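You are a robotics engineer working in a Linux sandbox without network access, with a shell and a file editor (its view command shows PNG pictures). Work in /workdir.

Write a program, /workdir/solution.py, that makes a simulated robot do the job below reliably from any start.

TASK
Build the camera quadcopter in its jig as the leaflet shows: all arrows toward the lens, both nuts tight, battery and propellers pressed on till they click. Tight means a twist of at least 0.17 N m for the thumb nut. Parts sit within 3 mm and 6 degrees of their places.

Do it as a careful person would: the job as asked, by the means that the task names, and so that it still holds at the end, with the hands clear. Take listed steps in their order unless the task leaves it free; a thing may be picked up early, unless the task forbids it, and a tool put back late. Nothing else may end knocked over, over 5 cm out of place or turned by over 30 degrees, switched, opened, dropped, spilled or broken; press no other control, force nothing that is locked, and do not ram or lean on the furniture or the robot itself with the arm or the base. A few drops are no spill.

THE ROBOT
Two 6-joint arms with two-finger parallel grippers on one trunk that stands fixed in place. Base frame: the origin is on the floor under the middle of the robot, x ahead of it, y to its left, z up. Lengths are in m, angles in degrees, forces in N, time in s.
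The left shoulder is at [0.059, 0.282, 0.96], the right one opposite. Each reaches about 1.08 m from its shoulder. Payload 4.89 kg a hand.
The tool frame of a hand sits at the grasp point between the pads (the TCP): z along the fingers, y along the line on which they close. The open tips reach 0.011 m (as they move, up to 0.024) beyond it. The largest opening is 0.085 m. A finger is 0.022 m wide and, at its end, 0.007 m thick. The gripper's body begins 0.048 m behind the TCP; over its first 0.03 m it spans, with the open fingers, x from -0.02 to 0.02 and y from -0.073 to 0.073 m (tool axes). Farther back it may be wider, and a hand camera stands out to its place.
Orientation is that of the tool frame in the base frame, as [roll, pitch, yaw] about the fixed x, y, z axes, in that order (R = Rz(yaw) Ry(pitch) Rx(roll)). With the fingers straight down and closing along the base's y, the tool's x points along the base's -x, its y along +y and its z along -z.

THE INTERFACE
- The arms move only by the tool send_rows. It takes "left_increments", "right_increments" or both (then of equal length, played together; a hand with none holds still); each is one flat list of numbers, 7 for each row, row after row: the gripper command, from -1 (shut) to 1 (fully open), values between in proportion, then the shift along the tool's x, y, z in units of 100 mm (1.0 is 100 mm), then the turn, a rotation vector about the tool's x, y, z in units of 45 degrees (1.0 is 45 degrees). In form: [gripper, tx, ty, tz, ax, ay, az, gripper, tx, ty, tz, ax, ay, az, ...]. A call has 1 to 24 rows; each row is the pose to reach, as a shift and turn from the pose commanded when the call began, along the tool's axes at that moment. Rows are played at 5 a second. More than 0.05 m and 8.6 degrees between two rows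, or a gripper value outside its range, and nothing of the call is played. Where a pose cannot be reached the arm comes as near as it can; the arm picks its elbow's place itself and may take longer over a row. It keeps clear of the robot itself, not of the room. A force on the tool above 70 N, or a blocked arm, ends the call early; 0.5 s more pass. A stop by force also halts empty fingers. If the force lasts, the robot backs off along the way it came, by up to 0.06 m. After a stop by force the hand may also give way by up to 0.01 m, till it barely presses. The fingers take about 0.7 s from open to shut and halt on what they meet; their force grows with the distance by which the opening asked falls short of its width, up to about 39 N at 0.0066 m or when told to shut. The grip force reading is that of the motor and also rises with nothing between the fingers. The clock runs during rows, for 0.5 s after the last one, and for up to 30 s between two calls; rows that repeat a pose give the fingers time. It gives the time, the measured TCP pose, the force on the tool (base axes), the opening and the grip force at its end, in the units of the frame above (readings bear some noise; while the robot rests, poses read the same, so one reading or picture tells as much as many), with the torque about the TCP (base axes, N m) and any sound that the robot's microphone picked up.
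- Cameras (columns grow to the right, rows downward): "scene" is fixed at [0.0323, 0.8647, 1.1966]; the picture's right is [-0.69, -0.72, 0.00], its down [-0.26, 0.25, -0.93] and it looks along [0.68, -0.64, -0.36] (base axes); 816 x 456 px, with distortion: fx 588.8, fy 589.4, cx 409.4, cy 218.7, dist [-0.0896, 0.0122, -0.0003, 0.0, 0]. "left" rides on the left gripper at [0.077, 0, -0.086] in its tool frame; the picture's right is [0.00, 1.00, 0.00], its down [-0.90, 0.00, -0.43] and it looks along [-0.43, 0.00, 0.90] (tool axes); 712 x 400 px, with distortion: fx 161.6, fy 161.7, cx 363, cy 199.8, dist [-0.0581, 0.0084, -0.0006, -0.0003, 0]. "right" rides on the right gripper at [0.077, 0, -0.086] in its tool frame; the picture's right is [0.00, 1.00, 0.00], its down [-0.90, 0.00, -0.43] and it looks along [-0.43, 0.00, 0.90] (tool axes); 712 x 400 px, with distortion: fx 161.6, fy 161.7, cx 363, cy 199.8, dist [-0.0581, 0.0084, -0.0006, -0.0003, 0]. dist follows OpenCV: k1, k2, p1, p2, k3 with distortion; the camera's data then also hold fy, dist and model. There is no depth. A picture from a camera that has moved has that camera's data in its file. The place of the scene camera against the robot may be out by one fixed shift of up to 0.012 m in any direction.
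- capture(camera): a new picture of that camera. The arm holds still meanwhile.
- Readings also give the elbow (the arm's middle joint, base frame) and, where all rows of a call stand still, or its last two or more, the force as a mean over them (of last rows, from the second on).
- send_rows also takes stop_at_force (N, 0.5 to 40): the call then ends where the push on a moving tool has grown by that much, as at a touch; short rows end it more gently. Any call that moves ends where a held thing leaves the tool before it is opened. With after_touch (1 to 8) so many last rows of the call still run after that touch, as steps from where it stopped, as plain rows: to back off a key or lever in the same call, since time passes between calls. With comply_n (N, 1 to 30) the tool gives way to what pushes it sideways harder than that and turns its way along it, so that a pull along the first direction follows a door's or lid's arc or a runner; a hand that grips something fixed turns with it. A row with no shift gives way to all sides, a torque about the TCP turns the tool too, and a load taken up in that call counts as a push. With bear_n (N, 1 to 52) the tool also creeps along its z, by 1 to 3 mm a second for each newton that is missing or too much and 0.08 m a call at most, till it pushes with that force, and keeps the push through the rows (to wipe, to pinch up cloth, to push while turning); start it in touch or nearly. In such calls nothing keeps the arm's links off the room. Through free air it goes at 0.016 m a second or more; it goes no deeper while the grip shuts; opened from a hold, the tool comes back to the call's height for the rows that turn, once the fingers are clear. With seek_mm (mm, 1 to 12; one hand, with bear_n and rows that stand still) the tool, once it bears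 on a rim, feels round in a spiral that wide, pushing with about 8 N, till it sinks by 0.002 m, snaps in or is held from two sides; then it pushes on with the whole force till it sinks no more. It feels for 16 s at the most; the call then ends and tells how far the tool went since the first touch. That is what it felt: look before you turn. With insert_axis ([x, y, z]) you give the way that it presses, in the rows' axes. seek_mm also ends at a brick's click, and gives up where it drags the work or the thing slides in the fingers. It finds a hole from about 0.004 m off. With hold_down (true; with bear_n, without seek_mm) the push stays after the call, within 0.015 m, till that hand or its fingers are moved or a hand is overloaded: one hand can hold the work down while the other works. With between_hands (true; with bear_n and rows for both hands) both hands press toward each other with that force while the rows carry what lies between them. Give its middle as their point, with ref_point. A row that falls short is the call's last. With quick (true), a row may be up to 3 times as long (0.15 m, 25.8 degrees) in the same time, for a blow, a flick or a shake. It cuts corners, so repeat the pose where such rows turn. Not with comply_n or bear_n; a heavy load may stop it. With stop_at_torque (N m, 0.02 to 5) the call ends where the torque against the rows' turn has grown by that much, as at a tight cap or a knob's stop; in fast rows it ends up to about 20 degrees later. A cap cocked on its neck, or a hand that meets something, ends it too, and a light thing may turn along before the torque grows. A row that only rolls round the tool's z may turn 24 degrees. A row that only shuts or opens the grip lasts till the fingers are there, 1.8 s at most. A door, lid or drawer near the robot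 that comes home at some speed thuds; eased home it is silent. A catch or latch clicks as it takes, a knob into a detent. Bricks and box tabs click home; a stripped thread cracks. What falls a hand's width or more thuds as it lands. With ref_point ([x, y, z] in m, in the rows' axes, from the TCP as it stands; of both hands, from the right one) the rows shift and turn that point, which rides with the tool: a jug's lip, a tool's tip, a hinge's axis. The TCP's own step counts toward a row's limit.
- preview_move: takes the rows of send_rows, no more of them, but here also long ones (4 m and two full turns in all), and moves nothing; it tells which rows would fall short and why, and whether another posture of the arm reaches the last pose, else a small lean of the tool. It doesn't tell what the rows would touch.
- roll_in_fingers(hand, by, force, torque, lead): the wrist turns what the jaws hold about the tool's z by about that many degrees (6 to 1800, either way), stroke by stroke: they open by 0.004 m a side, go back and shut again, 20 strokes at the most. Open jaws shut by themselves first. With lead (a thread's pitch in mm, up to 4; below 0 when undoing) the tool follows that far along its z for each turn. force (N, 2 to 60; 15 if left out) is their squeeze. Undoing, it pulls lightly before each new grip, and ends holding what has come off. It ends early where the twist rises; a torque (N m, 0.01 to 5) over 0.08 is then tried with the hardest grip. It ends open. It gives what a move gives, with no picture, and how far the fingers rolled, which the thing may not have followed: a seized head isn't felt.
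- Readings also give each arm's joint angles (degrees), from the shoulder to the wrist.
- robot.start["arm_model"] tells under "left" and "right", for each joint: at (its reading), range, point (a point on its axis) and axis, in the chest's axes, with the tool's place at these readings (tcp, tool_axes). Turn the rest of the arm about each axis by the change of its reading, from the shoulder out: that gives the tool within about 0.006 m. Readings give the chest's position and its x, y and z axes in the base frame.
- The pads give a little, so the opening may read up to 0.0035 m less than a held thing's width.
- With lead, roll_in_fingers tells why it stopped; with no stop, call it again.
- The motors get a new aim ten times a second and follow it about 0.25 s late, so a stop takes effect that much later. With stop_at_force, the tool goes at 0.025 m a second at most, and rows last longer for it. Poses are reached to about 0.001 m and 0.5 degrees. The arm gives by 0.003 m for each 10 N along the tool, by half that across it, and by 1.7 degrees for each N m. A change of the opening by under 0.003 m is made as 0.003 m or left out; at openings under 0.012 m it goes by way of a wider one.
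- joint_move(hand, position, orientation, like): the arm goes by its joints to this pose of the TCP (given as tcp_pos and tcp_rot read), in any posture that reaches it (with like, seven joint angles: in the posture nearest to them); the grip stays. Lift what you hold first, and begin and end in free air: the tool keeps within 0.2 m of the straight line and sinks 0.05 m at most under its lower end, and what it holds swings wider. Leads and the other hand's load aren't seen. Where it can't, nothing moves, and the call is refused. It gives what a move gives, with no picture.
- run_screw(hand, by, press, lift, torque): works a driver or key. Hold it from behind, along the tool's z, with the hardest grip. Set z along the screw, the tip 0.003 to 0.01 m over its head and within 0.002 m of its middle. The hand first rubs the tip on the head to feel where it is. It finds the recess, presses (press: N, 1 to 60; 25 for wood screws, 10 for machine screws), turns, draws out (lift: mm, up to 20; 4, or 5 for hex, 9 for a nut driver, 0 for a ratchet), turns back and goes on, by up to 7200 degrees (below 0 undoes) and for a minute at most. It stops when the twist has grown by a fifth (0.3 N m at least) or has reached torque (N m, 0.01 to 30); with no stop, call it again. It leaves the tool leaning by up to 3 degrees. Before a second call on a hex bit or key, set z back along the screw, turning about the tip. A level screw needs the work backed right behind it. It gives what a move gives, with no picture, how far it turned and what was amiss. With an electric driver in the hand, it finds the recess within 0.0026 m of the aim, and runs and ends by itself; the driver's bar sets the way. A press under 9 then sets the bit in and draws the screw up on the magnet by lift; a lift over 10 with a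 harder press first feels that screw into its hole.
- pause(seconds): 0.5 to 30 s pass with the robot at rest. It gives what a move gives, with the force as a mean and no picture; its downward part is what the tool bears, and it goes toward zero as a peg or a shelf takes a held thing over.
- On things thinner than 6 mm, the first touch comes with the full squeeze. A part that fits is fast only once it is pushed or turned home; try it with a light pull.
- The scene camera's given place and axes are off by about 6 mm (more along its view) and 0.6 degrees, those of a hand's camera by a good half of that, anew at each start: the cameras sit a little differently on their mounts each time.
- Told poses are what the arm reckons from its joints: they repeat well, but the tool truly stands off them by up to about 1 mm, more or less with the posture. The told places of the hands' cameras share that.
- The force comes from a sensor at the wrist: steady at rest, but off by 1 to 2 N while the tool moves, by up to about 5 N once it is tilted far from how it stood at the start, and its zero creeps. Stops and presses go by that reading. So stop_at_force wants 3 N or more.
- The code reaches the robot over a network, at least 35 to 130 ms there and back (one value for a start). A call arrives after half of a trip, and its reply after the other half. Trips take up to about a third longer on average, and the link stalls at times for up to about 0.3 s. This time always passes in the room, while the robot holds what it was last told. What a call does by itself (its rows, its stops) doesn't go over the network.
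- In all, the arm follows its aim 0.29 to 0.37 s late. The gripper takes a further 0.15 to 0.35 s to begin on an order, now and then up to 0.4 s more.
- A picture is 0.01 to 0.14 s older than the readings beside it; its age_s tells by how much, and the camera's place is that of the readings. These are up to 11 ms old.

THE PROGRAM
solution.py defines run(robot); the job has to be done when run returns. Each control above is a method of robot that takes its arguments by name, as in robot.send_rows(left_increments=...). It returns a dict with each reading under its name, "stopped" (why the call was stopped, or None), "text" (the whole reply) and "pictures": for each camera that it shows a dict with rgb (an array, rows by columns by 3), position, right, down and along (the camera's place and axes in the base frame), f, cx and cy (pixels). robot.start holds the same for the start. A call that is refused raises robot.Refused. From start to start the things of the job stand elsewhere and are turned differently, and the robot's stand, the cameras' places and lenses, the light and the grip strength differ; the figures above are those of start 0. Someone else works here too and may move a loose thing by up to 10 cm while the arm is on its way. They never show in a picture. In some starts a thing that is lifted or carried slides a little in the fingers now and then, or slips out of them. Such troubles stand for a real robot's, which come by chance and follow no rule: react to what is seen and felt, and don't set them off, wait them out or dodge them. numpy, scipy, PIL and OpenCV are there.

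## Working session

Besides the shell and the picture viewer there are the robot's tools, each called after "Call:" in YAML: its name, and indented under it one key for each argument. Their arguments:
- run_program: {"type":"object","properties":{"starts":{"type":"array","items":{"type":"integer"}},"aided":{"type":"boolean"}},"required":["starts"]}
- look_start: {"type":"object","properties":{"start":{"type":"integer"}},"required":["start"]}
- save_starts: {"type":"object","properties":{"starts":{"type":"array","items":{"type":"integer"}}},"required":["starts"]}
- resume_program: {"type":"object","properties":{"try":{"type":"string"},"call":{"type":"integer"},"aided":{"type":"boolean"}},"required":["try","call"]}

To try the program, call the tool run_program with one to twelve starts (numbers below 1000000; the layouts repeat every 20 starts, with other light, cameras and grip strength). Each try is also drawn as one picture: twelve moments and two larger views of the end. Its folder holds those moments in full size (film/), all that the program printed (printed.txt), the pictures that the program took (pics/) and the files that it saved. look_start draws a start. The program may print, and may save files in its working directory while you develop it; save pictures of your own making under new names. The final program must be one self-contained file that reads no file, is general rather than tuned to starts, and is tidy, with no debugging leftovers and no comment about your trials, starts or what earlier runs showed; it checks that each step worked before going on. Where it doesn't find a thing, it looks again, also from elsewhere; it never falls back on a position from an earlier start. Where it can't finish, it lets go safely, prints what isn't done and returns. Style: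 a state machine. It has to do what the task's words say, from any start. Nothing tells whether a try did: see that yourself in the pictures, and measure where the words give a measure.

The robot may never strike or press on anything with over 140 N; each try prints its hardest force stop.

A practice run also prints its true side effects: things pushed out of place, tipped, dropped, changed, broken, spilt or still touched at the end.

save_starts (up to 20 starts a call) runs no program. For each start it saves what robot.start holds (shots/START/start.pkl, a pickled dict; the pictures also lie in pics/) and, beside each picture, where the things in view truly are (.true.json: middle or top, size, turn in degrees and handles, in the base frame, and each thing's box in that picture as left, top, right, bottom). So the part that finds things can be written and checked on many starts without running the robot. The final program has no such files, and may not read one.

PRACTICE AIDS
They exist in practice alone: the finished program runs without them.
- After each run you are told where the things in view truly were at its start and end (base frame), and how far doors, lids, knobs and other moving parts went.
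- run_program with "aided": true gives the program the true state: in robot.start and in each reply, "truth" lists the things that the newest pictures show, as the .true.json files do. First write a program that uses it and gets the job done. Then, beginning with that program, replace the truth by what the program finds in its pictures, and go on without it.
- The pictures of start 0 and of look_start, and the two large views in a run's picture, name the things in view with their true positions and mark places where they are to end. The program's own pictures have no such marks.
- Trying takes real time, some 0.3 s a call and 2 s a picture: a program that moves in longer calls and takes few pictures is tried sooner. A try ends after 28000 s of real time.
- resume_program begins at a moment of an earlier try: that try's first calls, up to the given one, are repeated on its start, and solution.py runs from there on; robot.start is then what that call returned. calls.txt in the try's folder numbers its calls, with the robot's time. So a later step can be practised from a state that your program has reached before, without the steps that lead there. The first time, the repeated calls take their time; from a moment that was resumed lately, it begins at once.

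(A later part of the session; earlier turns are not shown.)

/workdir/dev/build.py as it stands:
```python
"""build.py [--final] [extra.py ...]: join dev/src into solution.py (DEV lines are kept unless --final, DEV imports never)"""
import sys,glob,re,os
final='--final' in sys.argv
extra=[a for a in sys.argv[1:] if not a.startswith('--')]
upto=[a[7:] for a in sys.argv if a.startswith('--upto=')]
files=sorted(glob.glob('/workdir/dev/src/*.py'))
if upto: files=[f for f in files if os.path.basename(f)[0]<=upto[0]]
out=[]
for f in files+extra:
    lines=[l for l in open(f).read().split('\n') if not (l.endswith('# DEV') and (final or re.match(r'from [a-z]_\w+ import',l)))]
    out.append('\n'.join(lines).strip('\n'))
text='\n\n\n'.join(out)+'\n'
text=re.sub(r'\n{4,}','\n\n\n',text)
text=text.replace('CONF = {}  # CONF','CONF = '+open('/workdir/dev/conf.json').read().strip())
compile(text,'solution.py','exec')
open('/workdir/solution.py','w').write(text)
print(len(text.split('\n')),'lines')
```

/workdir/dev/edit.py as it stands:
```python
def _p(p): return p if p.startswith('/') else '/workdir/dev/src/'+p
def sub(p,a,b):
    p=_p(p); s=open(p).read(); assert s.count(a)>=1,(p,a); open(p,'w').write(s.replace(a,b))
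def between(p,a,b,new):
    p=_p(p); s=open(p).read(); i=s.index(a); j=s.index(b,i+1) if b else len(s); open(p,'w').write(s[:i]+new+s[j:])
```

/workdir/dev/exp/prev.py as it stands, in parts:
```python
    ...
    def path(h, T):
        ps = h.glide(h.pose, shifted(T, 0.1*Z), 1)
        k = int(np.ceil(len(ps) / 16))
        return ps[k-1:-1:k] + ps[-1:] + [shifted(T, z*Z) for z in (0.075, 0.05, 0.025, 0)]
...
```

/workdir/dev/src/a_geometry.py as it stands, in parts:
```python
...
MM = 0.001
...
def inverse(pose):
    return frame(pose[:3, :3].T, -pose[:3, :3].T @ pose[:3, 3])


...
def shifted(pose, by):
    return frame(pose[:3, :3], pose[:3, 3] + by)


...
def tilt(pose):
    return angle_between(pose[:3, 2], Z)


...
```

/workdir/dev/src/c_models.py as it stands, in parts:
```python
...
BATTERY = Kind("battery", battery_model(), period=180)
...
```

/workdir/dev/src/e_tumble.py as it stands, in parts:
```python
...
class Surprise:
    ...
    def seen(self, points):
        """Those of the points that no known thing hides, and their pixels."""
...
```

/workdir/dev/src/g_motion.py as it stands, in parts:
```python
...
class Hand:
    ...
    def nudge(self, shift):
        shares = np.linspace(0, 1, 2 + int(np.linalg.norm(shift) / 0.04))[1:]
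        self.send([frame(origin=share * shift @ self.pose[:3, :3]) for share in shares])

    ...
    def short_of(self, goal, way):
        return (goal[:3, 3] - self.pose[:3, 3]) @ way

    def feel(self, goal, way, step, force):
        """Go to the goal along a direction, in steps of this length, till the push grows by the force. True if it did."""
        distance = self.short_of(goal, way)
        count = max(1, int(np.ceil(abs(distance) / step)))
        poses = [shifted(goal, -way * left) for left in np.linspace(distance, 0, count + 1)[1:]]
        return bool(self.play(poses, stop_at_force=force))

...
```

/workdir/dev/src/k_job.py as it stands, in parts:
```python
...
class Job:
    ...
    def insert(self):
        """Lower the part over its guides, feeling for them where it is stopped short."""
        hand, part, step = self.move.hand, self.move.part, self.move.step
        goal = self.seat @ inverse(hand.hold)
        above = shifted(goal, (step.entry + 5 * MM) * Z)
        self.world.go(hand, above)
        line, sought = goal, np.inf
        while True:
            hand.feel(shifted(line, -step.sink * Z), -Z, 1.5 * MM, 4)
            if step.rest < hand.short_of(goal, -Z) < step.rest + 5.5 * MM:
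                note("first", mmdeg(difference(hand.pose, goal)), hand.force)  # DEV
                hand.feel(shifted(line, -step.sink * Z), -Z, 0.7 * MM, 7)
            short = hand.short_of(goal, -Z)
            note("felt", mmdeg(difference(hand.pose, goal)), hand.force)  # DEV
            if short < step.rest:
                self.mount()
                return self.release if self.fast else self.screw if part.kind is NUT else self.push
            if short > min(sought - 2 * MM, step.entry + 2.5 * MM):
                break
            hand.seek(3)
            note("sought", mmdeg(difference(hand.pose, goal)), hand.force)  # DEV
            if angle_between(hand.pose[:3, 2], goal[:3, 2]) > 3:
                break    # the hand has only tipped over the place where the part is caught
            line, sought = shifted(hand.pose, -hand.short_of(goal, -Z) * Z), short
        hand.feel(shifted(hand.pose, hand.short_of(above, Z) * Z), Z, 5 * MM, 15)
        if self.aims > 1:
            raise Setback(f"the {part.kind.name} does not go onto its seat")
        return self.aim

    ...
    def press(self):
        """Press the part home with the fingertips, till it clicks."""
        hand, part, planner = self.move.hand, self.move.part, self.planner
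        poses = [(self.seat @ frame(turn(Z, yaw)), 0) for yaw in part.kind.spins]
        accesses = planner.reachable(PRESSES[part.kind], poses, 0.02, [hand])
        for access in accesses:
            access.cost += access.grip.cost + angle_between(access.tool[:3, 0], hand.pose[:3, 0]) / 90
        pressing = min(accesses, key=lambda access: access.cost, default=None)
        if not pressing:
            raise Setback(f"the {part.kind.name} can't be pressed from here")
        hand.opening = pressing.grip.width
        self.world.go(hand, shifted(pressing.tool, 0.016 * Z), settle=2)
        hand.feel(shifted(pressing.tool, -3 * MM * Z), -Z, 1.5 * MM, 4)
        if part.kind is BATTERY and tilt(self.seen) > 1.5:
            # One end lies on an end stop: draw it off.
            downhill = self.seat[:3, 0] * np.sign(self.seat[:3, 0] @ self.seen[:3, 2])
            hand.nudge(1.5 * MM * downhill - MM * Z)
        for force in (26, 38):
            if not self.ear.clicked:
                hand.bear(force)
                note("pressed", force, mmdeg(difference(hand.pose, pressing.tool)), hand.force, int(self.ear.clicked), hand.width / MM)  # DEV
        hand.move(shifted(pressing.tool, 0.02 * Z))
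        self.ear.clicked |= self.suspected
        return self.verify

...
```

```bash
cd /workdir && cat > /tmp/e4.py <<'E'
import sys; sys.path[:0]=['/workdir/dev']
from edit import *
k='/workdir/dev/src/k_job.py'
sub(k,'''        if part.kind is BATTERY and tilt(self.seen) > 1.5:
            # One end lies on an end stop: draw it off.
            downhill = self.seat[:3, 0] * np.sign(self.seat[:3, 0] @ self.seen[:3, 2])
            hand.nudge(1.5 * MM * downhill - MM * Z)
''','''        lie = inverse(self.seat) @ self.seen
        tipped = abs(lie[0, 2]) > np.radians(1.5)
        if part.kind is BATTERY and (tipped or lie[2, 3] < 1.2 * MM):
            # It is past its clips, so one of its ends is caught on an end stop: draw it off.
            hand.nudge(1.5 * MM * np.sign(lie[0, 2] if tipped else -lie[0, 3]) * self.seat[:3, 0] - MM * Z)
''')
sub(k,'''        hand.feel(shifted(hand.pose, hand.short_of(above, Z) * Z), Z, 5 * MM, 15)
''','''        hand.feel(shifted(hand.pose, (hand.short_of(above, Z) + 8 * MM) * Z), Z, 5 * MM, 15)
''')
E
python /tmp/e4.py; echo '{"stop":14,"resume":"/workdir/runs/039_start220/ck709.pkl"}' > dev/conf.json && python dev/build.py dev/exp/harness.py
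```

```text
2666 lines
```

Call:
resume_program:
  try: "039_start220"
  call: 709

```text
start 220: the program ran to its end; ended at 1465 s after 15 calls; force stops 0; side effects: none; picture: runs/040_start220/film.png
truly, at the start (base frame, m): motor arm middle [0.564, 0.206, 0.762], turned -89.0 degrees; motor arm middle [0.672, 0.632, 0.762], turned -78.0 degrees; motor arm middle [0.699, 0.506, 0.762], turned 14.0 degrees; motor arm middle [1.008, 0.491, 0.762], turned -77.0 degrees; clamp plate middle [0.726, -0.008, 0.757], turned -165.0 degrees; speed controller middle [0.817, -0.247, 0.744], turned -168.0 degrees; flight controller middle [0.724, -0.244, 0.744], turned -64.0 degrees; flight camera middle [0.638, 0.113, 0.751], turned 145.0 degrees; spacer sleeve middle [0.7, -0.238, 0.762], turned -23.0 degrees; spacer sleeve middle [0.94, -0.287, 0.753], turned -16.0 degrees; top deck middle [0.843, -0.102, 0.758], turned -78.0 degrees; green propeller middle [0.697, 0.338, 0.746], turned 8.0 degrees; orange propeller middle [0.625, 0.228, 0.746], turned -104.0 degrees; green propeller middle [0.799, 0.241, 0.752], turned -143.0 degrees; orange propeller middle [0.639, 0.378, 0.746], turned 2.0 degrees; thumb nut middle [0.614, 0.017, 0.747], turned -61.0 degrees
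truly, at the end (base frame, m): motor arm middle [0.729, 0.102, 0.78], turned -137.0 degrees; motor arm middle [0.829, 0.198, 0.78], turned 44.0 degrees; motor arm middle [0.829, 0.102, 0.78], turned -43.0 degrees; motor arm middle [0.73, 0.198, 0.78], turned 137.0 degrees; clamp plate middle [0.768, 0.15, 0.78], turned -90.0 degrees; speed controller middle [0.78, 0.151, 0.776], turned -90.0 degrees; flight controller middle [0.78, 0.151, 0.785], turned -90.0 degrees; flight camera middle [0.709, 0.151, 0.783], turned -90.0 degrees; top deck middle [0.771, 0.15, 0.803], turned -90.0 degrees; green propeller middle [0.697, 0.338, 0.746], turned 8.0 degrees; orange propeller middle [0.625, 0.228, 0.746], turned -104.0 degrees; green propeller middle [0.63, -0.031, 0.746], turned -178.0 degrees; orange propeller middle [0.639, 0.378, 0.746], turned 2.0 degrees; thumb nut middle [0.824, 0.15, 0.808], turned -153.0 degrees; thumb nut middle [0.736, 0.15, 0.807], turned -112.0 degrees; yellow battery middle [0.78, 0.15, 0.811], turned -90.0 degrees
real 20 cpu 4 seated 14
```

```bash
cd /workdir; cut -c1-170 runs/040_start220/log.txt
```

```text
== choose t=1443 call=709 cpu=1
CHECKPOINT 709 seated 13
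choose battery fit left 0 0 [0.78 0.15 0.81] [0.79 0.15 0.84] tilts [0. 0. 0. 0.]
== verify t=1443 call=709 cpu=2
lag [ 1.32 -1.3  -0.24] [ 0.01  0.28 -0.05] [-0.5  0.3 -0.4]
seat [-0.22  0.14 -0.02 -0.   -0.   -0.3 ] 0.63
verify [ 0.4   0.05  0.19 -0.02  0.09 -0.08] 0.58 [0.58 0.6 ]
== press t=1452 call=715 cpu=3
   > 717 send_rows {'stop_at_force': 4} stopped in row 12 (left hand): F
   > 719 send_rows {'stop_at_force': 26} heard: snap | stopped in row 11 (left hand): F
pressed 26 [-1.33 -0.24 -0.6   0.1   0.2  -0.03] [-1.  -0.9  3.6] 1 8.4
== verify t=1462 call=720 cpu=3
seat [-0.32  0.08  0.01 -0.   -0.   -0.43] 0.59
verify [ 0.11  0.14 -0.27 -0.04  0.02 -0.01] 0.56 [0.56 0.55]
== record t=1464 call=724 cpu=4
== choose t=1464 call=724 cpu=4
CHECKPOINT 724 seated 14
```

```bash
cd /workdir && echo '{"stop":99}' > dev/conf.json && python dev/build.py dev/exp/harness.py
```

```text
2666 lines
```

Call:
run_program:
  starts: [221,222,223,224,225,226,227,228]

```text
start 221: the program ran to its end; ended at 1250 s after 591 calls; force stops 0; side effects: none; picture: runs/041_start221/film.png
truly, at the start (base frame, m): motor arm middle [0.562, 0.028, 0.762], turned -100.0 degrees; motor arm middle [0.67, 0.208, 0.762], turned -54.0 degrees; motor arm middle [0.637, 0.346, 0.762], turned 47.0 degrees; motor arm middle [0.577, 0.472, 0.762], turned -130.0 degrees; clamp plate middle [0.857, -0.008, 0.756], turned -167.0 degrees; speed controller middle [0.739, -0.457, 0.744], turned -56.0 degrees; flight controller middle [0.69, -0.354, 0.744], turned 11.0 degrees; flight camera middle [0.618, -0.393, 0.751], turned 33.0 degrees; spacer sleeve middle [0.872, -0.329, 0.753], turned 40.0 degrees; spacer sleeve middle [0.969, -0.195, 0.753], turned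 -80.0 degrees; top deck middle [0.776, -0.212, 0.758], turned -90.0 degrees; green propeller middle [0.734, 0.332, 0.746], turned -103.0 degrees; orange propeller middle [0.859, 0.169, 0.746], turned -166.0 degrees; green propeller middle [0.91, 0.377, 0.746], turned -177.0 degrees; orange propeller middle [0.874, 0.443, 0.746], turned 142.0 degrees; thumb nut middle [0.553, -0.123, 0.747], turned 106.0 degrees
truly, at the end (base frame, m): motor arm middle [0.68, 0.001, 0.78], turned -136.0 degrees; motor arm middle [0.779, 0.098, 0.78], turned 45.0 degrees; motor arm middle [0.778, 0.001, 0.78], turned -45.0 degrees; motor arm middle [0.681, 0.099, 0.78], turned 135.0 degrees; clamp plate middle [0.718, 0.05, 0.78], turned -90.0 degrees; speed controller middle [0.73, 0.05, 0.776], turned -90.0 degrees; flight controller middle [0.73, 0.05, 0.785], turned -90.0 degrees; flight camera middle [0.659, 0.051, 0.783], turned -90.0 degrees; top deck middle [0.721, 0.05, 0.803], turned -91.0 degrees; green propeller middle [0.653, 0.128, 0.794], turned 137.0 degrees; orange propeller middle [0.651, -0.027, 0.794], turned -138.0 degrees; green propeller middle [0.807, -0.028, 0.794], turned 137.0 degrees; orange propeller middle [0.808, 0.127, 0.794], turned -138.0 degrees; thumb nut middle [0.774, 0.05, 0.808], turned 29.0 degrees; thumb nut middle [0.686, 0.05, 0.807], turned -99.0 degrees; yellow battery middle [0.729, 0.05, 0.811], turned -91.0 degrees
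The quadcopter is built.
real 1137 cpu 57 seated 18

start 222: the program ran to its end; ended at 683 s after 459 calls; force stops 1, the hardest at 70 N; side effects: none; picture: runs/041_start222/film.png
truly, at the start (base frame, m): motor arm middle [0.569, 0.168, 0.762], turned 26.0 degrees; motor arm middle [0.608, 0.393, 0.762], turned -177.0 degrees; motor arm middle [0.5, 0.241, 0.762], turned -1.0 degrees; motor arm middle [0.471, 0.366, 0.762], turned -68.0 degrees; clamp plate middle [0.647, -0.445, 0.752], turned 135.0 degrees; speed controller middle [0.796, -0.32, 0.744], turned 67.0 degrees; flight controller middle [0.864, -0.381, 0.744], turned 71.0 degrees; flight camera middle [0.51, -0.082, 0.751], turned 7.0 degrees; spacer sleeve middle [0.781, -0.406, 0.753], turned -137.0 degrees; spacer sleeve middle [0.495, -0.226, 0.753], turned 71.0 degrees; top deck middle [0.668, -0.324, 0.758], turned -87.0 degrees; green propeller middle [0.62, 0.054, 0.752], turned 40.0 degrees; orange propeller middle [0.761, 0.254, 0.754], turned 37.0 degrees; green propeller middle [0.769, -0.005, 0.746], turned -111.0 degrees; orange propeller middle [0.692, -0.168, 0.746], turned 6.0 degrees; thumb nut middle [0.44, 0.016, 0.747], turned -97.0 degrees
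truly, at the end (base frame, m): motor arm middle [0.679, -0.002, 0.78], turned 45.0 degrees; motor arm middle [0.58, -0.099, 0.78], turned -136.0 degrees; motor arm middle [0.678, -0.1, 0.78], turned -46.0 degrees; motor arm middle [0.581, 0.0, 0.78], turned 134.0 degrees; clamp plate middle [0.617, -0.051, 0.78], turned -90.0 degrees; speed controller middle [0.629, -0.051, 0.777], turned -89.0 degrees; flight controller middle [0.956, -0.345, 0.744], turned 72.0 degrees; flight camera middle [0.558, -0.052, 0.783], turned -89.0 degrees; spacer sleeve middle [0.781, -0.406, 0.753], turned -137.0 degrees; spacer sleeve middle [0.495, -0.226, 0.753], turned 71.0 degrees; top deck middle [0.668, -0.324, 0.758], turned -87.0 degrees; green propeller middle [0.62, 0.054, 0.752], turned 40.0 degrees; orange propeller middle [0.761, 0.254, 0.754], turned 37.0 degrees; green propeller middle [0.769, -0.005, 0.746], turned -111.0 degrees; orange propeller middle [0.46, -0.15, 0.746], turned 88.0 degrees; thumb nut middle [0.44, 0.016, 0.747], turned -97.0 degrees
Setback in take: the fingers did not close on the flight controller as they should
Setback in examine: the right hand did not get where it was sent (stopped in row 7 (right hand): the force on the tool passed its limit at 70 N (the readings are from after the stop); the commanded pose is now the measured one)
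Not fitted: flight controller, spacer sleeve, spacer sleeve, top deck, thumb nut, thumb nut, battery, orange propeller, green propeller, orange propeller, green propeller
real 551 cpu 77 seated 7

start 223: the program ran to its end; ended at 1265 s after 617 calls; force stops 0; side effects: none; picture: runs/041_start223/film.png
truly, at the start (base frame, m): motor arm middle [0.477, 0.213, 0.762], turned -159.0 degrees; motor arm middle [0.552, 0.305, 0.762], turned 18.0 degrees; motor arm middle [0.523, 0.376, 0.762], turned -6.0 degrees; motor arm middle [0.506, 0.526, 0.762], turned 64.0 degrees; clamp plate middle [0.462, 0.09, 0.757], turned 7.0 degrees; speed controller middle [0.726, -0.267, 0.744], turned 163.0 degrees; flight controller middle [0.466, 0.008, 0.744], turned -143.0 degrees; flight camera middle [0.588, -0.202, 0.751], turned 148.0 degrees; spacer sleeve middle [0.804, 0.068, 0.753], turned 165.0 degrees; spacer sleeve middle [0.416, -0.079, 0.753], turned -32.0 degrees; top deck middle [0.688, -0.133, 0.758], turned -85.0 degrees; green propeller middle [0.743, 0.485, 0.746], turned 119.0 degrees; orange propeller middle [0.59, 0.481, 0.746], turned -73.0 degrees; green propeller middle [0.685, 0.227, 0.746], turned 13.0 degrees; orange propeller middle [0.785, 0.249, 0.746], turned -87.0 degrees; thumb nut middle [0.64, -0.303, 0.747], turned 149.0 degrees
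truly, at the end (base frame, m): motor arm middle [0.581, 0.051, 0.78], turned -135.0 degrees; motor arm middle [0.679, 0.052, 0.78], turned -44.0 degrees; motor arm middle [0.678, 0.149, 0.78], turned 45.0 degrees; motor arm middle [0.58, 0.149, 0.78], turned 135.0 degrees; clamp plate middle [0.618, 0.101, 0.78], turned -90.0 degrees; speed controller middle [0.63, 0.101, 0.776], turned -90.0 degrees; flight controller middle [0.63, 0.1, 0.785], turned -90.0 degrees; flight camera middle [0.559, 0.1, 0.783], turned -90.0 degrees; top deck middle [0.621, 0.101, 0.803], turned -90.0 degrees; green propeller middle [0.551, 0.177, 0.794], turned 138.0 degrees; orange propeller middle [0.707, 0.178, 0.794], turned -137.0 degrees; green propeller middle [0.708, 0.024, 0.794], turned -42.0 degrees; orange propeller middle [0.552, 0.023, 0.794], turned 43.0 degrees; thumb nut middle [0.586, 0.1, 0.807], turned 27.0 degrees; thumb nut middle [0.674, 0.1, 0.808], turned -33.0 degrees; yellow battery middle [0.63, 0.101, 0.811], turned 90.0 degrees
The quadcopter is built.
real 1193 cpu 57 seated 18

start 224: the program ran to its end; ended at 1504 s after 732 calls; force stops 0; side effects: none; picture: runs/041_start224/film.png
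truly, at the start (base frame, m): motor arm middle [0.63, 0.109, 0.762], turned 89.0 degrees; motor arm middle [0.698, 0.296, 0.762], turned -117.0 degrees; motor arm middle [0.623, 0.403, 0.762], turned 1.0 degrees; motor arm middle [0.643, 0.513, 0.762], turned 133.0 degrees; clamp plate middle [0.757, -0.026, 0.763], turned -49.0 degrees; speed controller middle [0.939, -0.288, 0.744], turned -100.0 degrees; flight controller middle [0.864, -0.239, 0.744], turned 95.0 degrees; flight camera middle [0.916, 0.076, 0.751], turned -4.0 degrees; spacer sleeve middle [0.71, -0.251, 0.753], turned -7.0 degrees; spacer sleeve middle [0.607, -0.281, 0.753], turned -85.0 degrees; top deck middle [0.822, -0.145, 0.758], turned -86.0 degrees; green propeller middle [0.851, 0.508, 0.746], turned 18.0 degrees; orange propeller middle [0.652, 0.198, 0.747], turned 10.0 degrees; green propeller middle [0.912, 0.385, 0.746], turned 73.0 degrees; orange propeller middle [0.865, 0.222, 0.746], turned 12.0 degrees; thumb nut middle [0.671, -0.268, 0.747], turned -113.0 degrees
truly, at the end (base frame, m): motor arm middle [0.828, 0.051, 0.78], turned -46.0 degrees; motor arm middle [0.731, 0.149, 0.78], turned 135.0 degrees; motor arm middle [0.73, 0.051, 0.78], turned -135.0 degrees; motor arm middle [0.829, 0.149, 0.78], turned 45.0 degrees; clamp plate middle [0.767, 0.1, 0.78], turned -90.0 degrees; speed controller middle [0.78, 0.101, 0.776], turned -90.0 degrees; flight controller middle [0.78, 0.101, 0.785], turned -90.0 degrees; flight camera middle [0.709, 0.101, 0.783], turned -90.0 degrees; spacer sleeve middle [0.736, 0.1, 0.785], turned -1.0 degrees; spacer sleeve middle [0.823, 0.1, 0.784], turned -67.0 degrees; top deck middle [0.771, 0.101, 0.803], turned -91.0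 degrees; green propeller middle [0.703, 0.178, 0.794], turned -44.0 degrees; orange propeller middle [0.702, 0.023, 0.794], turned 43.0 degrees; green propeller middle [0.856, 0.022, 0.794], turned -44.0 degrees; orange propeller middle [0.857, 0.177, 0.794], turned 43.0 degrees; thumb nut middle [0.824, 0.1, 0.807], turned 98.0 degrees
Setback in aim: the flight camera slipped out of the fingers
Setback in set_down: the battery slipped out of the fingers
The quadcopter is built.
real 1352 cpu 104 seated 18

start 225: the program ran to its end; ended at 1298 s after 606 calls; force stops 0; side effects: none; picture: runs/041_start225/film.png
truly, at the start (base frame, m): motor arm middle [0.66, 0.301, 0.762], turned 5.0 degrees; motor arm middle [0.62, 0.401, 0.762], turned -169.0 degrees; motor arm middle [0.708, 0.224, 0.762], turned -3.0 degrees; motor arm middle [0.639, 0.569, 0.762], turned -41.0 degrees; clamp plate middle [0.861, -0.064, 0.765], turned -43.0 degrees; speed controller middle [0.642, 0.014, 0.744], turned 31.0 degrees; flight controller middle [0.788, -0.251, 0.744], turned -140.0 degrees; flight camera middle [0.708, -0.065, 0.751], turned -51.0 degrees; spacer sleeve middle [0.769, -0.31, 0.753], turned -49.0 degrees; spacer sleeve middle [0.704, -0.021, 0.753], turned 162.0 degrees; top deck middle [0.827, -0.171, 0.758], turned -92.0 degrees; green propeller middle [0.943, 0.443, 0.746], turned 8.0 degrees; orange propeller middle [0.769, 0.542, 0.746], turned 35.0 degrees; green propeller middle [0.793, 0.324, 0.754], turned -161.0 degrees; orange propeller middle [0.713, 0.41, 0.746], turned 88.0 degrees; thumb nut middle [0.668, -0.4, 0.747], turned 49.0 degrees
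truly, at the end (base frame, m): motor arm middle [0.828, 0.051, 0.78], turned -45.0 degrees; motor arm middle [0.73, 0.052, 0.78], turned -136.0 degrees; motor arm middle [0.731, 0.149, 0.78], turned 135.0 degrees; motor arm middle [0.829, 0.149, 0.78], turned 45.0 degrees; clamp plate middle [0.767, 0.1, 0.78], turned -90.0 degrees; speed controller middle [0.78, 0.1, 0.776], turned -90.0 degrees; flight controller middle [0.78, 0.1, 0.785], turned -90.0 degrees; flight camera middle [0.709, 0.101, 0.783], turned -91.0 degrees; top deck middle [0.771, 0.101, 0.803], turned -90.0 degrees; green propeller middle [0.857, 0.022, 0.794], turned -43.0 degrees; orange propeller middle [0.857, 0.177, 0.794], turned 43.0 degrees; green propeller middle [0.702, 0.178, 0.794], turned 137.0 degrees; orange propeller middle [0.701, 0.024, 0.794], turned 42.0 degrees; thumb nut middle [0.736, 0.1, 0.808], turned -27.0 degrees; thumb nut middle [0.824, 0.1, 0.807], turned 118.0 degrees; yellow battery middle [0.779, 0.1, 0.811], turned 89.0 degrees
The quadcopter is built.
real 1198 cpu 59 seated 18

start 226: the program ran to its end; ended at 550 s after 407 calls; force stops 0; side effects: none; picture: runs/041_start226/film.png
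truly, at the start (base frame, m): motor arm middle [0.857, 0.037, 0.762], turned 82.0 degrees; motor arm middle [0.67, 0.248, 0.762], turned -13.0 degrees; motor arm middle [0.648, 0.114, 0.762], turned -169.0 degrees; motor arm middle [0.799, 0.451, 0.762], turned 163.0 degrees; clamp plate middle [0.759, -0.344, 0.752], turned -90.0 degrees; speed controller middle [0.653, -0.471, 0.744], turned 136.0 degrees; flight controller middle [0.54, -0.147, 0.744], turned -64.0 degrees; flight camera middle [0.607, -0.032, 0.751], turned 41.0 degrees; spacer sleeve middle [0.504, -0.36, 0.753], turned -78.0 degrees; spacer sleeve middle [0.763, -0.177, 0.757], turned -117.0 degrees; top deck middle [0.76, -0.259, 0.758], turned -84.0 degrees; green propeller middle [0.684, 0.407, 0.746], turned -97.0 degrees; orange propeller middle [0.57, 0.44, 0.746], turned -13.0 degrees; green propeller middle [0.905, 0.287, 0.746], turned -144.0 degrees; orange propeller middle [0.716, 0.186, 0.748], turned 167.0 degrees; thumb nut middle [0.67, -0.495, 0.751], turned 13.0 degrees
truly, at the end (base frame, m): motor arm middle [0.779, 0.049, 0.78], turned 45.0 degrees; motor arm middle [0.779, -0.049, 0.78], turned -45.0 degrees; motor arm middle [0.681, 0.049, 0.78], turned 135.0 degrees; motor arm middle [0.681, -0.049, 0.78], turned -136.0 degrees; clamp plate middle [0.755, -0.304, 0.764], turned -85.0 degrees; speed controller middle [0.653, -0.471, 0.744], turned 136.0 degrees; flight controller middle [0.54, -0.147, 0.744], turned -64.0 degrees; flight camera middle [0.607, -0.032, 0.751], turned 41.0 degrees; spacer sleeve middle [0.504, -0.36, 0.753], turned -78.0 degrees; spacer sleeve middle [0.763, -0.177, 0.757], turned -117.0 degrees; top deck middle [0.76, -0.259, 0.758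], turned -85.0 degrees; green propeller middle [0.684, 0.407, 0.746], turned -97.0 degrees; orange propeller middle [0.57, 0.44, 0.746], turned -13.0 degrees; green propeller middle [0.905, 0.287, 0.746], turned -144.0 degrees; orange propeller middle [0.716, 0.186, 0.748], turned 167.0 degrees; thumb nut middle [0.67, -0.495, 0.751], turned 13.0 degrees
Setback in aim: the clamp plate slipped out of the fingers
Not fitted: clamp plate, speed controller, flight camera, flight controller, spacer sleeve, spacer sleeve, top deck, thumb nut, thumb nut, battery, orange propeller, green propeller, orange propeller, green propeller
real 483 cpu 92 seated 4

start 227: the program ran to its end; ended at 1469 s after 703 calls; force stops 0; side effects: none; picture: runs/041_start227/film.png
truly, at the start (base frame, m): motor arm middle [0.708, 0.069, 0.762], turned -81.0 degrees; motor arm middle [0.739, 0.236, 0.762], turned 4.0 degrees; motor arm middle [0.744, 0.345, 0.762], turned -12.0 degrees; motor arm middle [0.7, 0.457, 0.762], turned -170.0 degrees; clamp plate middle [0.853, -0.405, 0.758], turned -125.0 degrees; speed controller middle [0.794, -0.396, 0.744], turned 90.0 degrees; flight controller middle [0.984, -0.36, 0.744], turned -72.0 degrees; flight camera middle [0.695, -0.141, 0.751], turned 8.0 degrees; spacer sleeve middle [0.644, -0.263, 0.761], turned 86.0 degrees; spacer sleeve middle [0.804, -0.068, 0.759], turned -117.0 degrees; top deck middle [0.851, -0.25, 0.758], turned -103.0 degrees; green propeller middle [1.002, 0.378, 0.746], turned 48.0 degrees; orange propeller middle [0.774, 0.162, 0.746], turned 4.0 degrees; green propeller middle [0.843, 0.165, 0.747], turned -92.0 degrees; orange propeller middle [0.956, 0.12, 0.746], turned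 69.0 degrees; thumb nut middle [0.665, -0.029, 0.747], turned -15.0 degrees
truly, at the end (base frame, m): motor arm middle [0.879, -0.048, 0.78], turned -44.0 degrees; motor arm middle [0.878, 0.049, 0.78], turned 45.0 degrees; motor arm middle [0.78, 0.049, 0.78], turned 135.0 degrees; motor arm middle [0.781, -0.049, 0.78], turned -134.0 degrees; clamp plate middle [0.818, 0.001, 0.78], turned -90.0 degrees; speed controller middle [0.83, 0.001, 0.776], turned -90.0 degrees; flight controller middle [0.83, 0.001, 0.785], turned -90.0 degrees; flight camera middle [0.759, 0.001, 0.783], turned -90.0 degrees; spacer sleeve middle [0.785, 0.0, 0.785], turned 76.0 degrees; spacer sleeve middle [0.873, 0.001, 0.785], turned -115.0 degrees; top deck middle [0.821, 0.001, 0.803], turned -90.0 degrees; green propeller middle [0.908, -0.076, 0.794], turned -42.0 degrees; orange propeller middle [0.753, -0.078, 0.794], turned 44.0 degrees; green propeller middle [0.752, 0.078, 0.794], turned -43.0 degrees; orange propeller middle [0.907, 0.078, 0.794], turned 44.0 degrees; thumb nut middle [0.874, 0.0, 0.807], turned 174.0 degrees
The quadcopter is built.
real 1359 cpu 80 seated 18

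start 228: the program ran to its end; ended at 1474 s after 674 calls; force stops 0; side effects: none; picture: runs/041_start228/film.png
truly, at the start (base frame, m): motor arm middle [0.648, 0.296, 0.762], turned -76.0 degrees; motor arm middle [0.545, 0.284, 0.762], turned 4.0 degrees; motor arm middle [0.583, 0.426, 0.762], turned 88.0 degrees; motor arm middle [0.507, 0.128, 0.762], turned 112.0 degrees; clamp plate middle [0.479, -0.088, 0.752], turned -176.0 degrees; speed controller middle [0.811, 0.09, 0.744], turned 64.0 degrees; flight controller middle [0.814, -0.282, 0.744], turned 107.0 degrees; flight camera middle [0.865, -0.066, 0.751], turned 166.0 degrees; spacer sleeve middle [0.474, 0.043, 0.753], turned 117.0 degrees; spacer sleeve middle [0.648, -0.22, 0.753], turned 57.0 degrees; top deck middle [0.714, -0.149, 0.758], turned -92.0 degrees; green propeller middle [0.82, 0.464, 0.754], turned -20.0 degrees; orange propeller middle [0.822, 0.23, 0.746], turned 172.0 degrees; green propeller middle [0.817, 0.303, 0.753], turned 173.0 degrees; orange propeller middle [0.81, 0.562, 0.746], turned 45.0 degrees; thumb nut middle [0.647, -0.286, 0.747], turned -100.0 degrees
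truly, at the end (base frame, m): motor arm middle [0.729, 0.15, 0.78], turned 45.0 degrees; motor arm middle [0.631, 0.051, 0.78], turned -134.0 degrees; motor arm middle [0.73, 0.052, 0.78], turned -44.0 degrees; motor arm middle [0.631, 0.149, 0.78], turned 136.0 degrees; clamp plate middle [0.669, 0.101, 0.78], turned -90.0 degrees; flight controller middle [0.681, 0.101, 0.785], turned -90.0 degrees; flight camera middle [0.61, 0.101, 0.783], turned -90.0 degrees; top deck middle [0.671, 0.101, 0.803], turned -90.0 degrees; green propeller middle [0.602, 0.177, 0.794], turned -42.0 degrees; orange propeller middle [0.758, 0.179, 0.794], turned 44.0 degrees; green propeller middle [0.759, 0.024, 0.794], turned 137.0 degrees; orange propeller middle [0.603, 0.022, 0.794], turned 43.0 degrees; thumb nut middle [0.724, 0.1, 0.808], turned -180.0 degrees; thumb nut middle [0.636, 0.1, 0.807], turned 32.0 degrees; yellow battery middle [0.68, 0.101, 0.812], turned 90.0 degrees
The quadcopter is built.
real 1290 cpu 95 seated 18
```

```bash
cd /workdir; python dev/sum.py 041 | sed -E 's/\| [0-9]+:[a-z ]+:(REGRIP|relay|seek[^|]*|first[^|]*|slide[^|]*|tilts \[1[^|]*)//g' | cut -c1-700; grep -l "pop\|Traceback" runs/041*/log.txt; grep -c snap runs/041*/log.txt | cut -d: -f2 | xargs
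```

```text
041_start221 t=1245 calls=588 82:motor arm:slide [-0.14  0.23  0.82  0.   -0.98  0.17] px0.9  
041_start222 t=674 calls=456 105:orange pr:relay | 184:clamp pla:verify[0.3, -0.1, 0.1, 0.1, -0.2, 0.0, 0.31, 0.31, 0.3] | 184:clamp pla:verify[-0.2, -0.3, -0.0, -0.0, 0.1, -0.0, 0.32, 0.32, 0.32] | 184:clamp pla:verify[0.2, -0.3, -0.1, -0.1, -0.1, 0.2, 0.32, 0.32, 0.35] | 184:clamp pla:verify[0.5, 0.0, 0.0, 0.0, -0.1, -0.2, 0.32, 0.32, 0.35] | 249:flight ca:remeas flight q0.45 d1 | 253:flight ca:holdq0.32 | 274:flight co:!!fingers did not close on flight controller as they should | 280:flight co:remeas flight q0.0 d3 | 292:flight co:!!right hand NOTTHERE (stopped in row 7 (right hand): force on tool pass | 294:flight co:SEARCH | 294:flight co:remeas battery q0.47 d1 | found 11 minq 0.39 | 3
041_start223 t=1262 calls=616 289:spacer sl:seek+39>+0(1.5)    
041_start224 t=1499 calls=729 109:motor arm:slide [-0.45  0.01  1.12  0.    3.43  0.08] px3.1 | 121:orange pr:remeas orange q0.16 d11 | 133:orange pr:examined orange propeller [929.94 235.01 745.74] 0.0 0.75 5 | 263:flight ca:!!flight camera slipped out of fingers | 275:flight ca:examined flight camera [896.55  78.86 753.61] 154.53 0.45 5  | 301:flight ca:examined flight camera [621.67 -44.73 749.13] 89.66 0.72 5 | 311:flight ca:tilts [90.  0. 30. 60.] | 319:flight ca:tilts [92.  0. 32. 60.]  | 329:flight ca:examined flight camera [629.41 -40.19 750.24] 0.0 0.67 5  | 568:battery r:!!battery slipped out of fingers | 580:battery r:examined battery [628.15 -39.69 750.59] 0.0 0.57 5 
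041_start225 t=1293 calls=603 78:spacer sl:relay    
041_start226 t=542 calls=404 75::examined thumb nut [ 669.05 -494.83  750.61] 44.14 0.63 5 | 130:motor arm:remeas motor q0.49 d0 | 198:clamp pla:!!clamp plate slipped out of fingers | 209:clamp pla:examined clamp plate [ 754.58 -303.73  763.93] 27.91 0.7 5 | 219:clamp pla:SEARCH | found 14 minq 0.58 | 257:clamp pla:SEARCH | found 14 minq 0.57 | 295:clamp pla:SEARCH | found 14 minq 0.59 | 336:clamp pla:tilts [24.  0. 24.  0.] | 352:clamp pla:tilts [24.  0. 24.  0.] | 358:clamp pla:SEARCH | found 14 minq 0.6 | 398:clamp pla:tilts [25.  0. 25.  0.] | 404:clamp pla:SEARCH
041_start227 t=1464 calls=700 84::examined green propeller [843.07 165.42 747.35] 96.23 0.65 5  | 181:motor arm:remeas motor q0.02 d6 | 193:motor arm:examined motor arm [732.72 387.45 761.36] 0.0 0.71 5     | 652:green pro:tilts [96. 40.  7. 50.] | 658:green pro:tilts [97. 40.  8. 50.]  | 668:green pro:examined green propeller [666.53 140.02 745.86] 0.0 0.72 5
041_start228 t=1471 calls=673 83::examined orange propeller [822.36 230.47 746.55] 176.27 0.62 | 182:clamp pla:verify[-0.6, 0.7, -1.0, -3.4, -5.1, 0.7, 0.45, 0.39, 0.45]   | 565:orange pr:examined orange propeller [542.   247.89 745.93] 177.47 0.73  | 591:orange pr:examined orange propeller [513.41 288.57 746.99] 96.11 0.76  | 601:orange pr:tilts [96. 40.  7. 50.] | 607:orange pr:tilts [97. 40.  8. 50.]  | 617:orange pr:examined orange propeller [546.23 244.93 745.66] 0.0 0.71 5 
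5 0 5 5 5 0 5 5
```

```bash
cd /workdir; ls; wc -l dev/src/*; python dev/sum.py 041 | tail -40
```

```text
dev
pics
runs
shots
solution.py
start0
    85 dev/src/a_geometry.py
   221 dev/src/b_solids.py
    35 dev/src/c_hand_shape.py
   166 dev/src/c_models.py
   258 dev/src/d_edges.py
   203 dev/src/e_search.py
   161 dev/src/e_tumble.py
    67 dev/src/f_jig.py
   202 dev/src/g_motion.py
   141 dev/src/h_world.py
   377 dev/src/i_plan.py
   302 dev/src/j_look.py
   410 dev/src/k_job.py
  2628 total
041_start221 t=1245 calls=588 82:motor arm:slide [-0.14  0.23  0.82  0.   -0.98  0.17] px0.9 | 284:spacer sl:seek+29>-0(0.9) | 307:spacer sl:seek+29>-0(0.1) | 334:top deck:first+3.4>+0.3 | 513:green pro:REGRIP | 528:green pro:REGRIP
041_start222 t=674 calls=456 105:orange pr:relay | 184:clamp pla:verify[0.3, -0.1, 0.1, 0.1, -0.2, 0.0, 0.31, 0.31, 0.3] | 184:clamp pla:verify[-0.2, -0.3, -0.0, -0.0, 0.1, -0.0, 0.32, 0.32, 0.32] | 184:clamp pla:verify[0.2, -0.3, -0.1, -0.1, -0.1, 0.2, 0.32, 0.32, 0.35] | 184:clamp pla:verify[0.5, 0.0, 0.0, 0.0, -0.1, -0.2, 0.32, 0.32, 0.35] | 217:clamp pla:seek+33>-0(1.6) | 249:flight ca:remeas flight q0.45 d1 | 253:flight ca:holdq0.32 | 274:flight co:!!fingers did not close on flight controller as they should | 280:flight co:remeas flight q0.0 d3 | 292:flight co:!!right hand NOTTHERE (stopped in row 7 (right hand): force on tool pass | 294:flight co:SEARCH | 294:flight co:remeas battery q0.47 d1 | found 11 minq 0.39 | 336:flight co:SEARCH | 336:flight co:remeas battery q0.49 d1 | found 11 minq 0.39 | 374:flight co:SEARCH | 374:flight co:remeas battery q0.48 d1 | found 11 minq 0.39 | 416:flight co:SEARCH | 416:flight co:remeas battery q0.43 d0 | found 11 minq 0.39 | 456:flight co:SEARCH
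041_start223 t=1262 calls=616 289:spacer sl:seek+39>+0(1.5) | 315:spacer sl:seek+29>+0(1.1) | 342:top deck:first+3.8>+0.8 | 525:green pro:REGRIP | 536:green pro:REGRIP | 572:orange pr:REGRIP | 583:orange pr:REGRIP
041_start224 t=1499 calls=729 109:motor arm:slide [-0.45  0.01  1.12  0.    3.43  0.08] px3.1 | 121:orange pr:remeas orange q0.16 d11 | 133:orange pr:examined orange propeller [929.94 235.01 745.74] 0.0 0.75 5 | 216:clamp pla:slide [ 0.29 -0.07  1.59  0.02 -3.53 -0.1 ] px1.6 | 263:flight ca:!!flight camera slipped out of fingers | 275:flight ca:examined flight camera [896.55  78.86 753.61] 154.53 0.45 5 | 285:flight ca:tilts [155. 125.   8.  25.] | 291:flight ca:tilts [168. 125.   3.  40.] | 291:flight ca:relay | 301:flight ca:examined flight camera [621.67 -44.73 749.13] 89.66 0.72 5 | 311:flight ca:tilts [90.  0. 30. 60.] | 319:flight ca:tilts [92.  0. 32. 60.] | 319:flight ca:relay | 329:flight ca:examined flight camera [629.41 -40.19 750.24] 0.0 0.67 5 | 451:top deck:first+3.2>+2.9 | 451:top deck:seek+3>+0(0.8) | 563:battery r:relay | 568:battery r:!!battery slipped out of fingers | 580:battery r:examined battery [628.15 -39.69 750.59] 0.0 0.57 5 | 644:orange pr:REGRIP
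041_start225 t=1293 calls=603 78:spacer sl:relay | 161:motor arm:slide [-0.33  0.06  0.09 -0.    1.35 -0.11] px0.8 | 202:clamp pla:slide [ 0.49 -0.11  0.87  0.01 -1.58 -0.38] px1.1 | 319:spacer sl:slide [-0.67  0.01 -0.83 -0.   -0.37  0.  ] px1.2 | 362:thumb nut:relay | 431:thumb nut:first+10.3>+5.8 | 531:green pro:REGRIP | 544:green pro:REGRIP | 577:green pro:tilts [13.  0. 13.  0.] | 583:green pro:tilts [13.  0. 13.  0.]
041_start226 t=542 calls=404 75::examined thumb nut [ 669.05 -494.83  750.61] 44.14 0.63 5 | 130:motor arm:remeas motor q0.49 d0 | 139:motor arm:slide [-0.07 -0.08 -0.17  0.01  1.7  -0.12] px1.1 | 198:clamp pla:!!clamp plate slipped out of fingers | 209:clamp pla:examined clamp plate [ 754.58 -303.73  763.93] 27.91 0.7 5 | 219:clamp pla:SEARCH | found 14 minq 0.58 | 257:clamp pla:SEARCH | found 14 minq 0.57 | 295:clamp pla:SEARCH | found 14 minq 0.59 | 336:clamp pla:tilts [24.  0. 24.  0.] | 352:clamp pla:tilts [24.  0. 24.  0.] | 358:clamp pla:SEARCH | found 14 minq 0.6 | 398:clamp pla:tilts [25.  0. 25.  0.] | 404:clamp pla:SEARCH
041_start227 t=1464 calls=700 84::examined green propeller [843.07 165.42 747.35] 96.23 0.65 5 | 99:spacer sl:relay | 166:motor arm:slide [-0.49  0.08  1.12 -0.01  1.68  0.03] px1.8 | 170:motor arm:first+2.3>+2.5 | 170:motor arm:seek+2>+0(1.6) | 181:motor arm:remeas motor q0.02 d6 | 193:motor arm:examined motor arm [732.72 387.45 761.36] 0.0 0.71 5 | 252:clamp pla:slide [ 0.59  0.08  1.82  0.01 -2.04  0.08] px1.6 | 256:clamp pla:seek+34>+0(1.4) | 275:speed con:slide [ 0.18  0.02  0.78  0.01 -0.17 -0.03] px0.7 | 350:spacer sl:seek+39>+0(0.1) | 466:thumb nut:relay | 535:battery f:slide [ 0.05 -0.07  3.38 -0.01 -0.21 -0.  ] px2.4 | 573:orange pr:REGRIP | 584:orange pr:REGRIP | 641:orange pr:REGRIP | 652:green pro:tilts [96. 40.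  7. 50.] | 658:green pro:tilts [97. 40.  8. 50.] | 658:green pro:relay | 668:green pro:examined green propeller [666.53 140.02 745.86] 0.0 0.72 5
041_start228 t=1471 calls=673 83::examined orange propeller [822.36 230.47 746.55] 176.27 0.62 | 126:motor arm:slide [ 0.12  0.05 -0.12 -0.01  1.22  0.09] px0.9 | 182:clamp pla:verify[-0.6, 0.7, -1.0, -3.4, -5.1, 0.7, 0.45, 0.39, 0.45] | 356:top deck:first+3.6>+1.0 | 381:thumb nut:first+10.7>+5.5 | 525:green pro:seek+13>+1(0.2) | 536:green pro:REGRIP | 549:orange pr:tilts [174.  80.  28.  70.] | 555:orange pr:tilts [179.  80.  31.  70.] | 555:orange pr:relay | 565:orange pr:examined orange propeller [542.   247.89 745.93] 177.47 0.73 | 575:orange pr:tilts [177.  80.  60.  40.] | 581:orange pr:tilts [179.  80.  60.  40.] | 581:orange pr:relay | 591:orange pr:examined orange propeller [513.41 288.57 746.99] 96.11 0.76  | 601:orange pr:tilts [96. 40.  7. 50.] | 607:orange pr:tilts [97. 40.  8. 50.] | 607:orange pr:relay | 617:orange pr:examined orange propeller [546.23 244.93 745.66] 0.0 0.71 5 | 640:orange pr:seek+12>+0(2.4)
```

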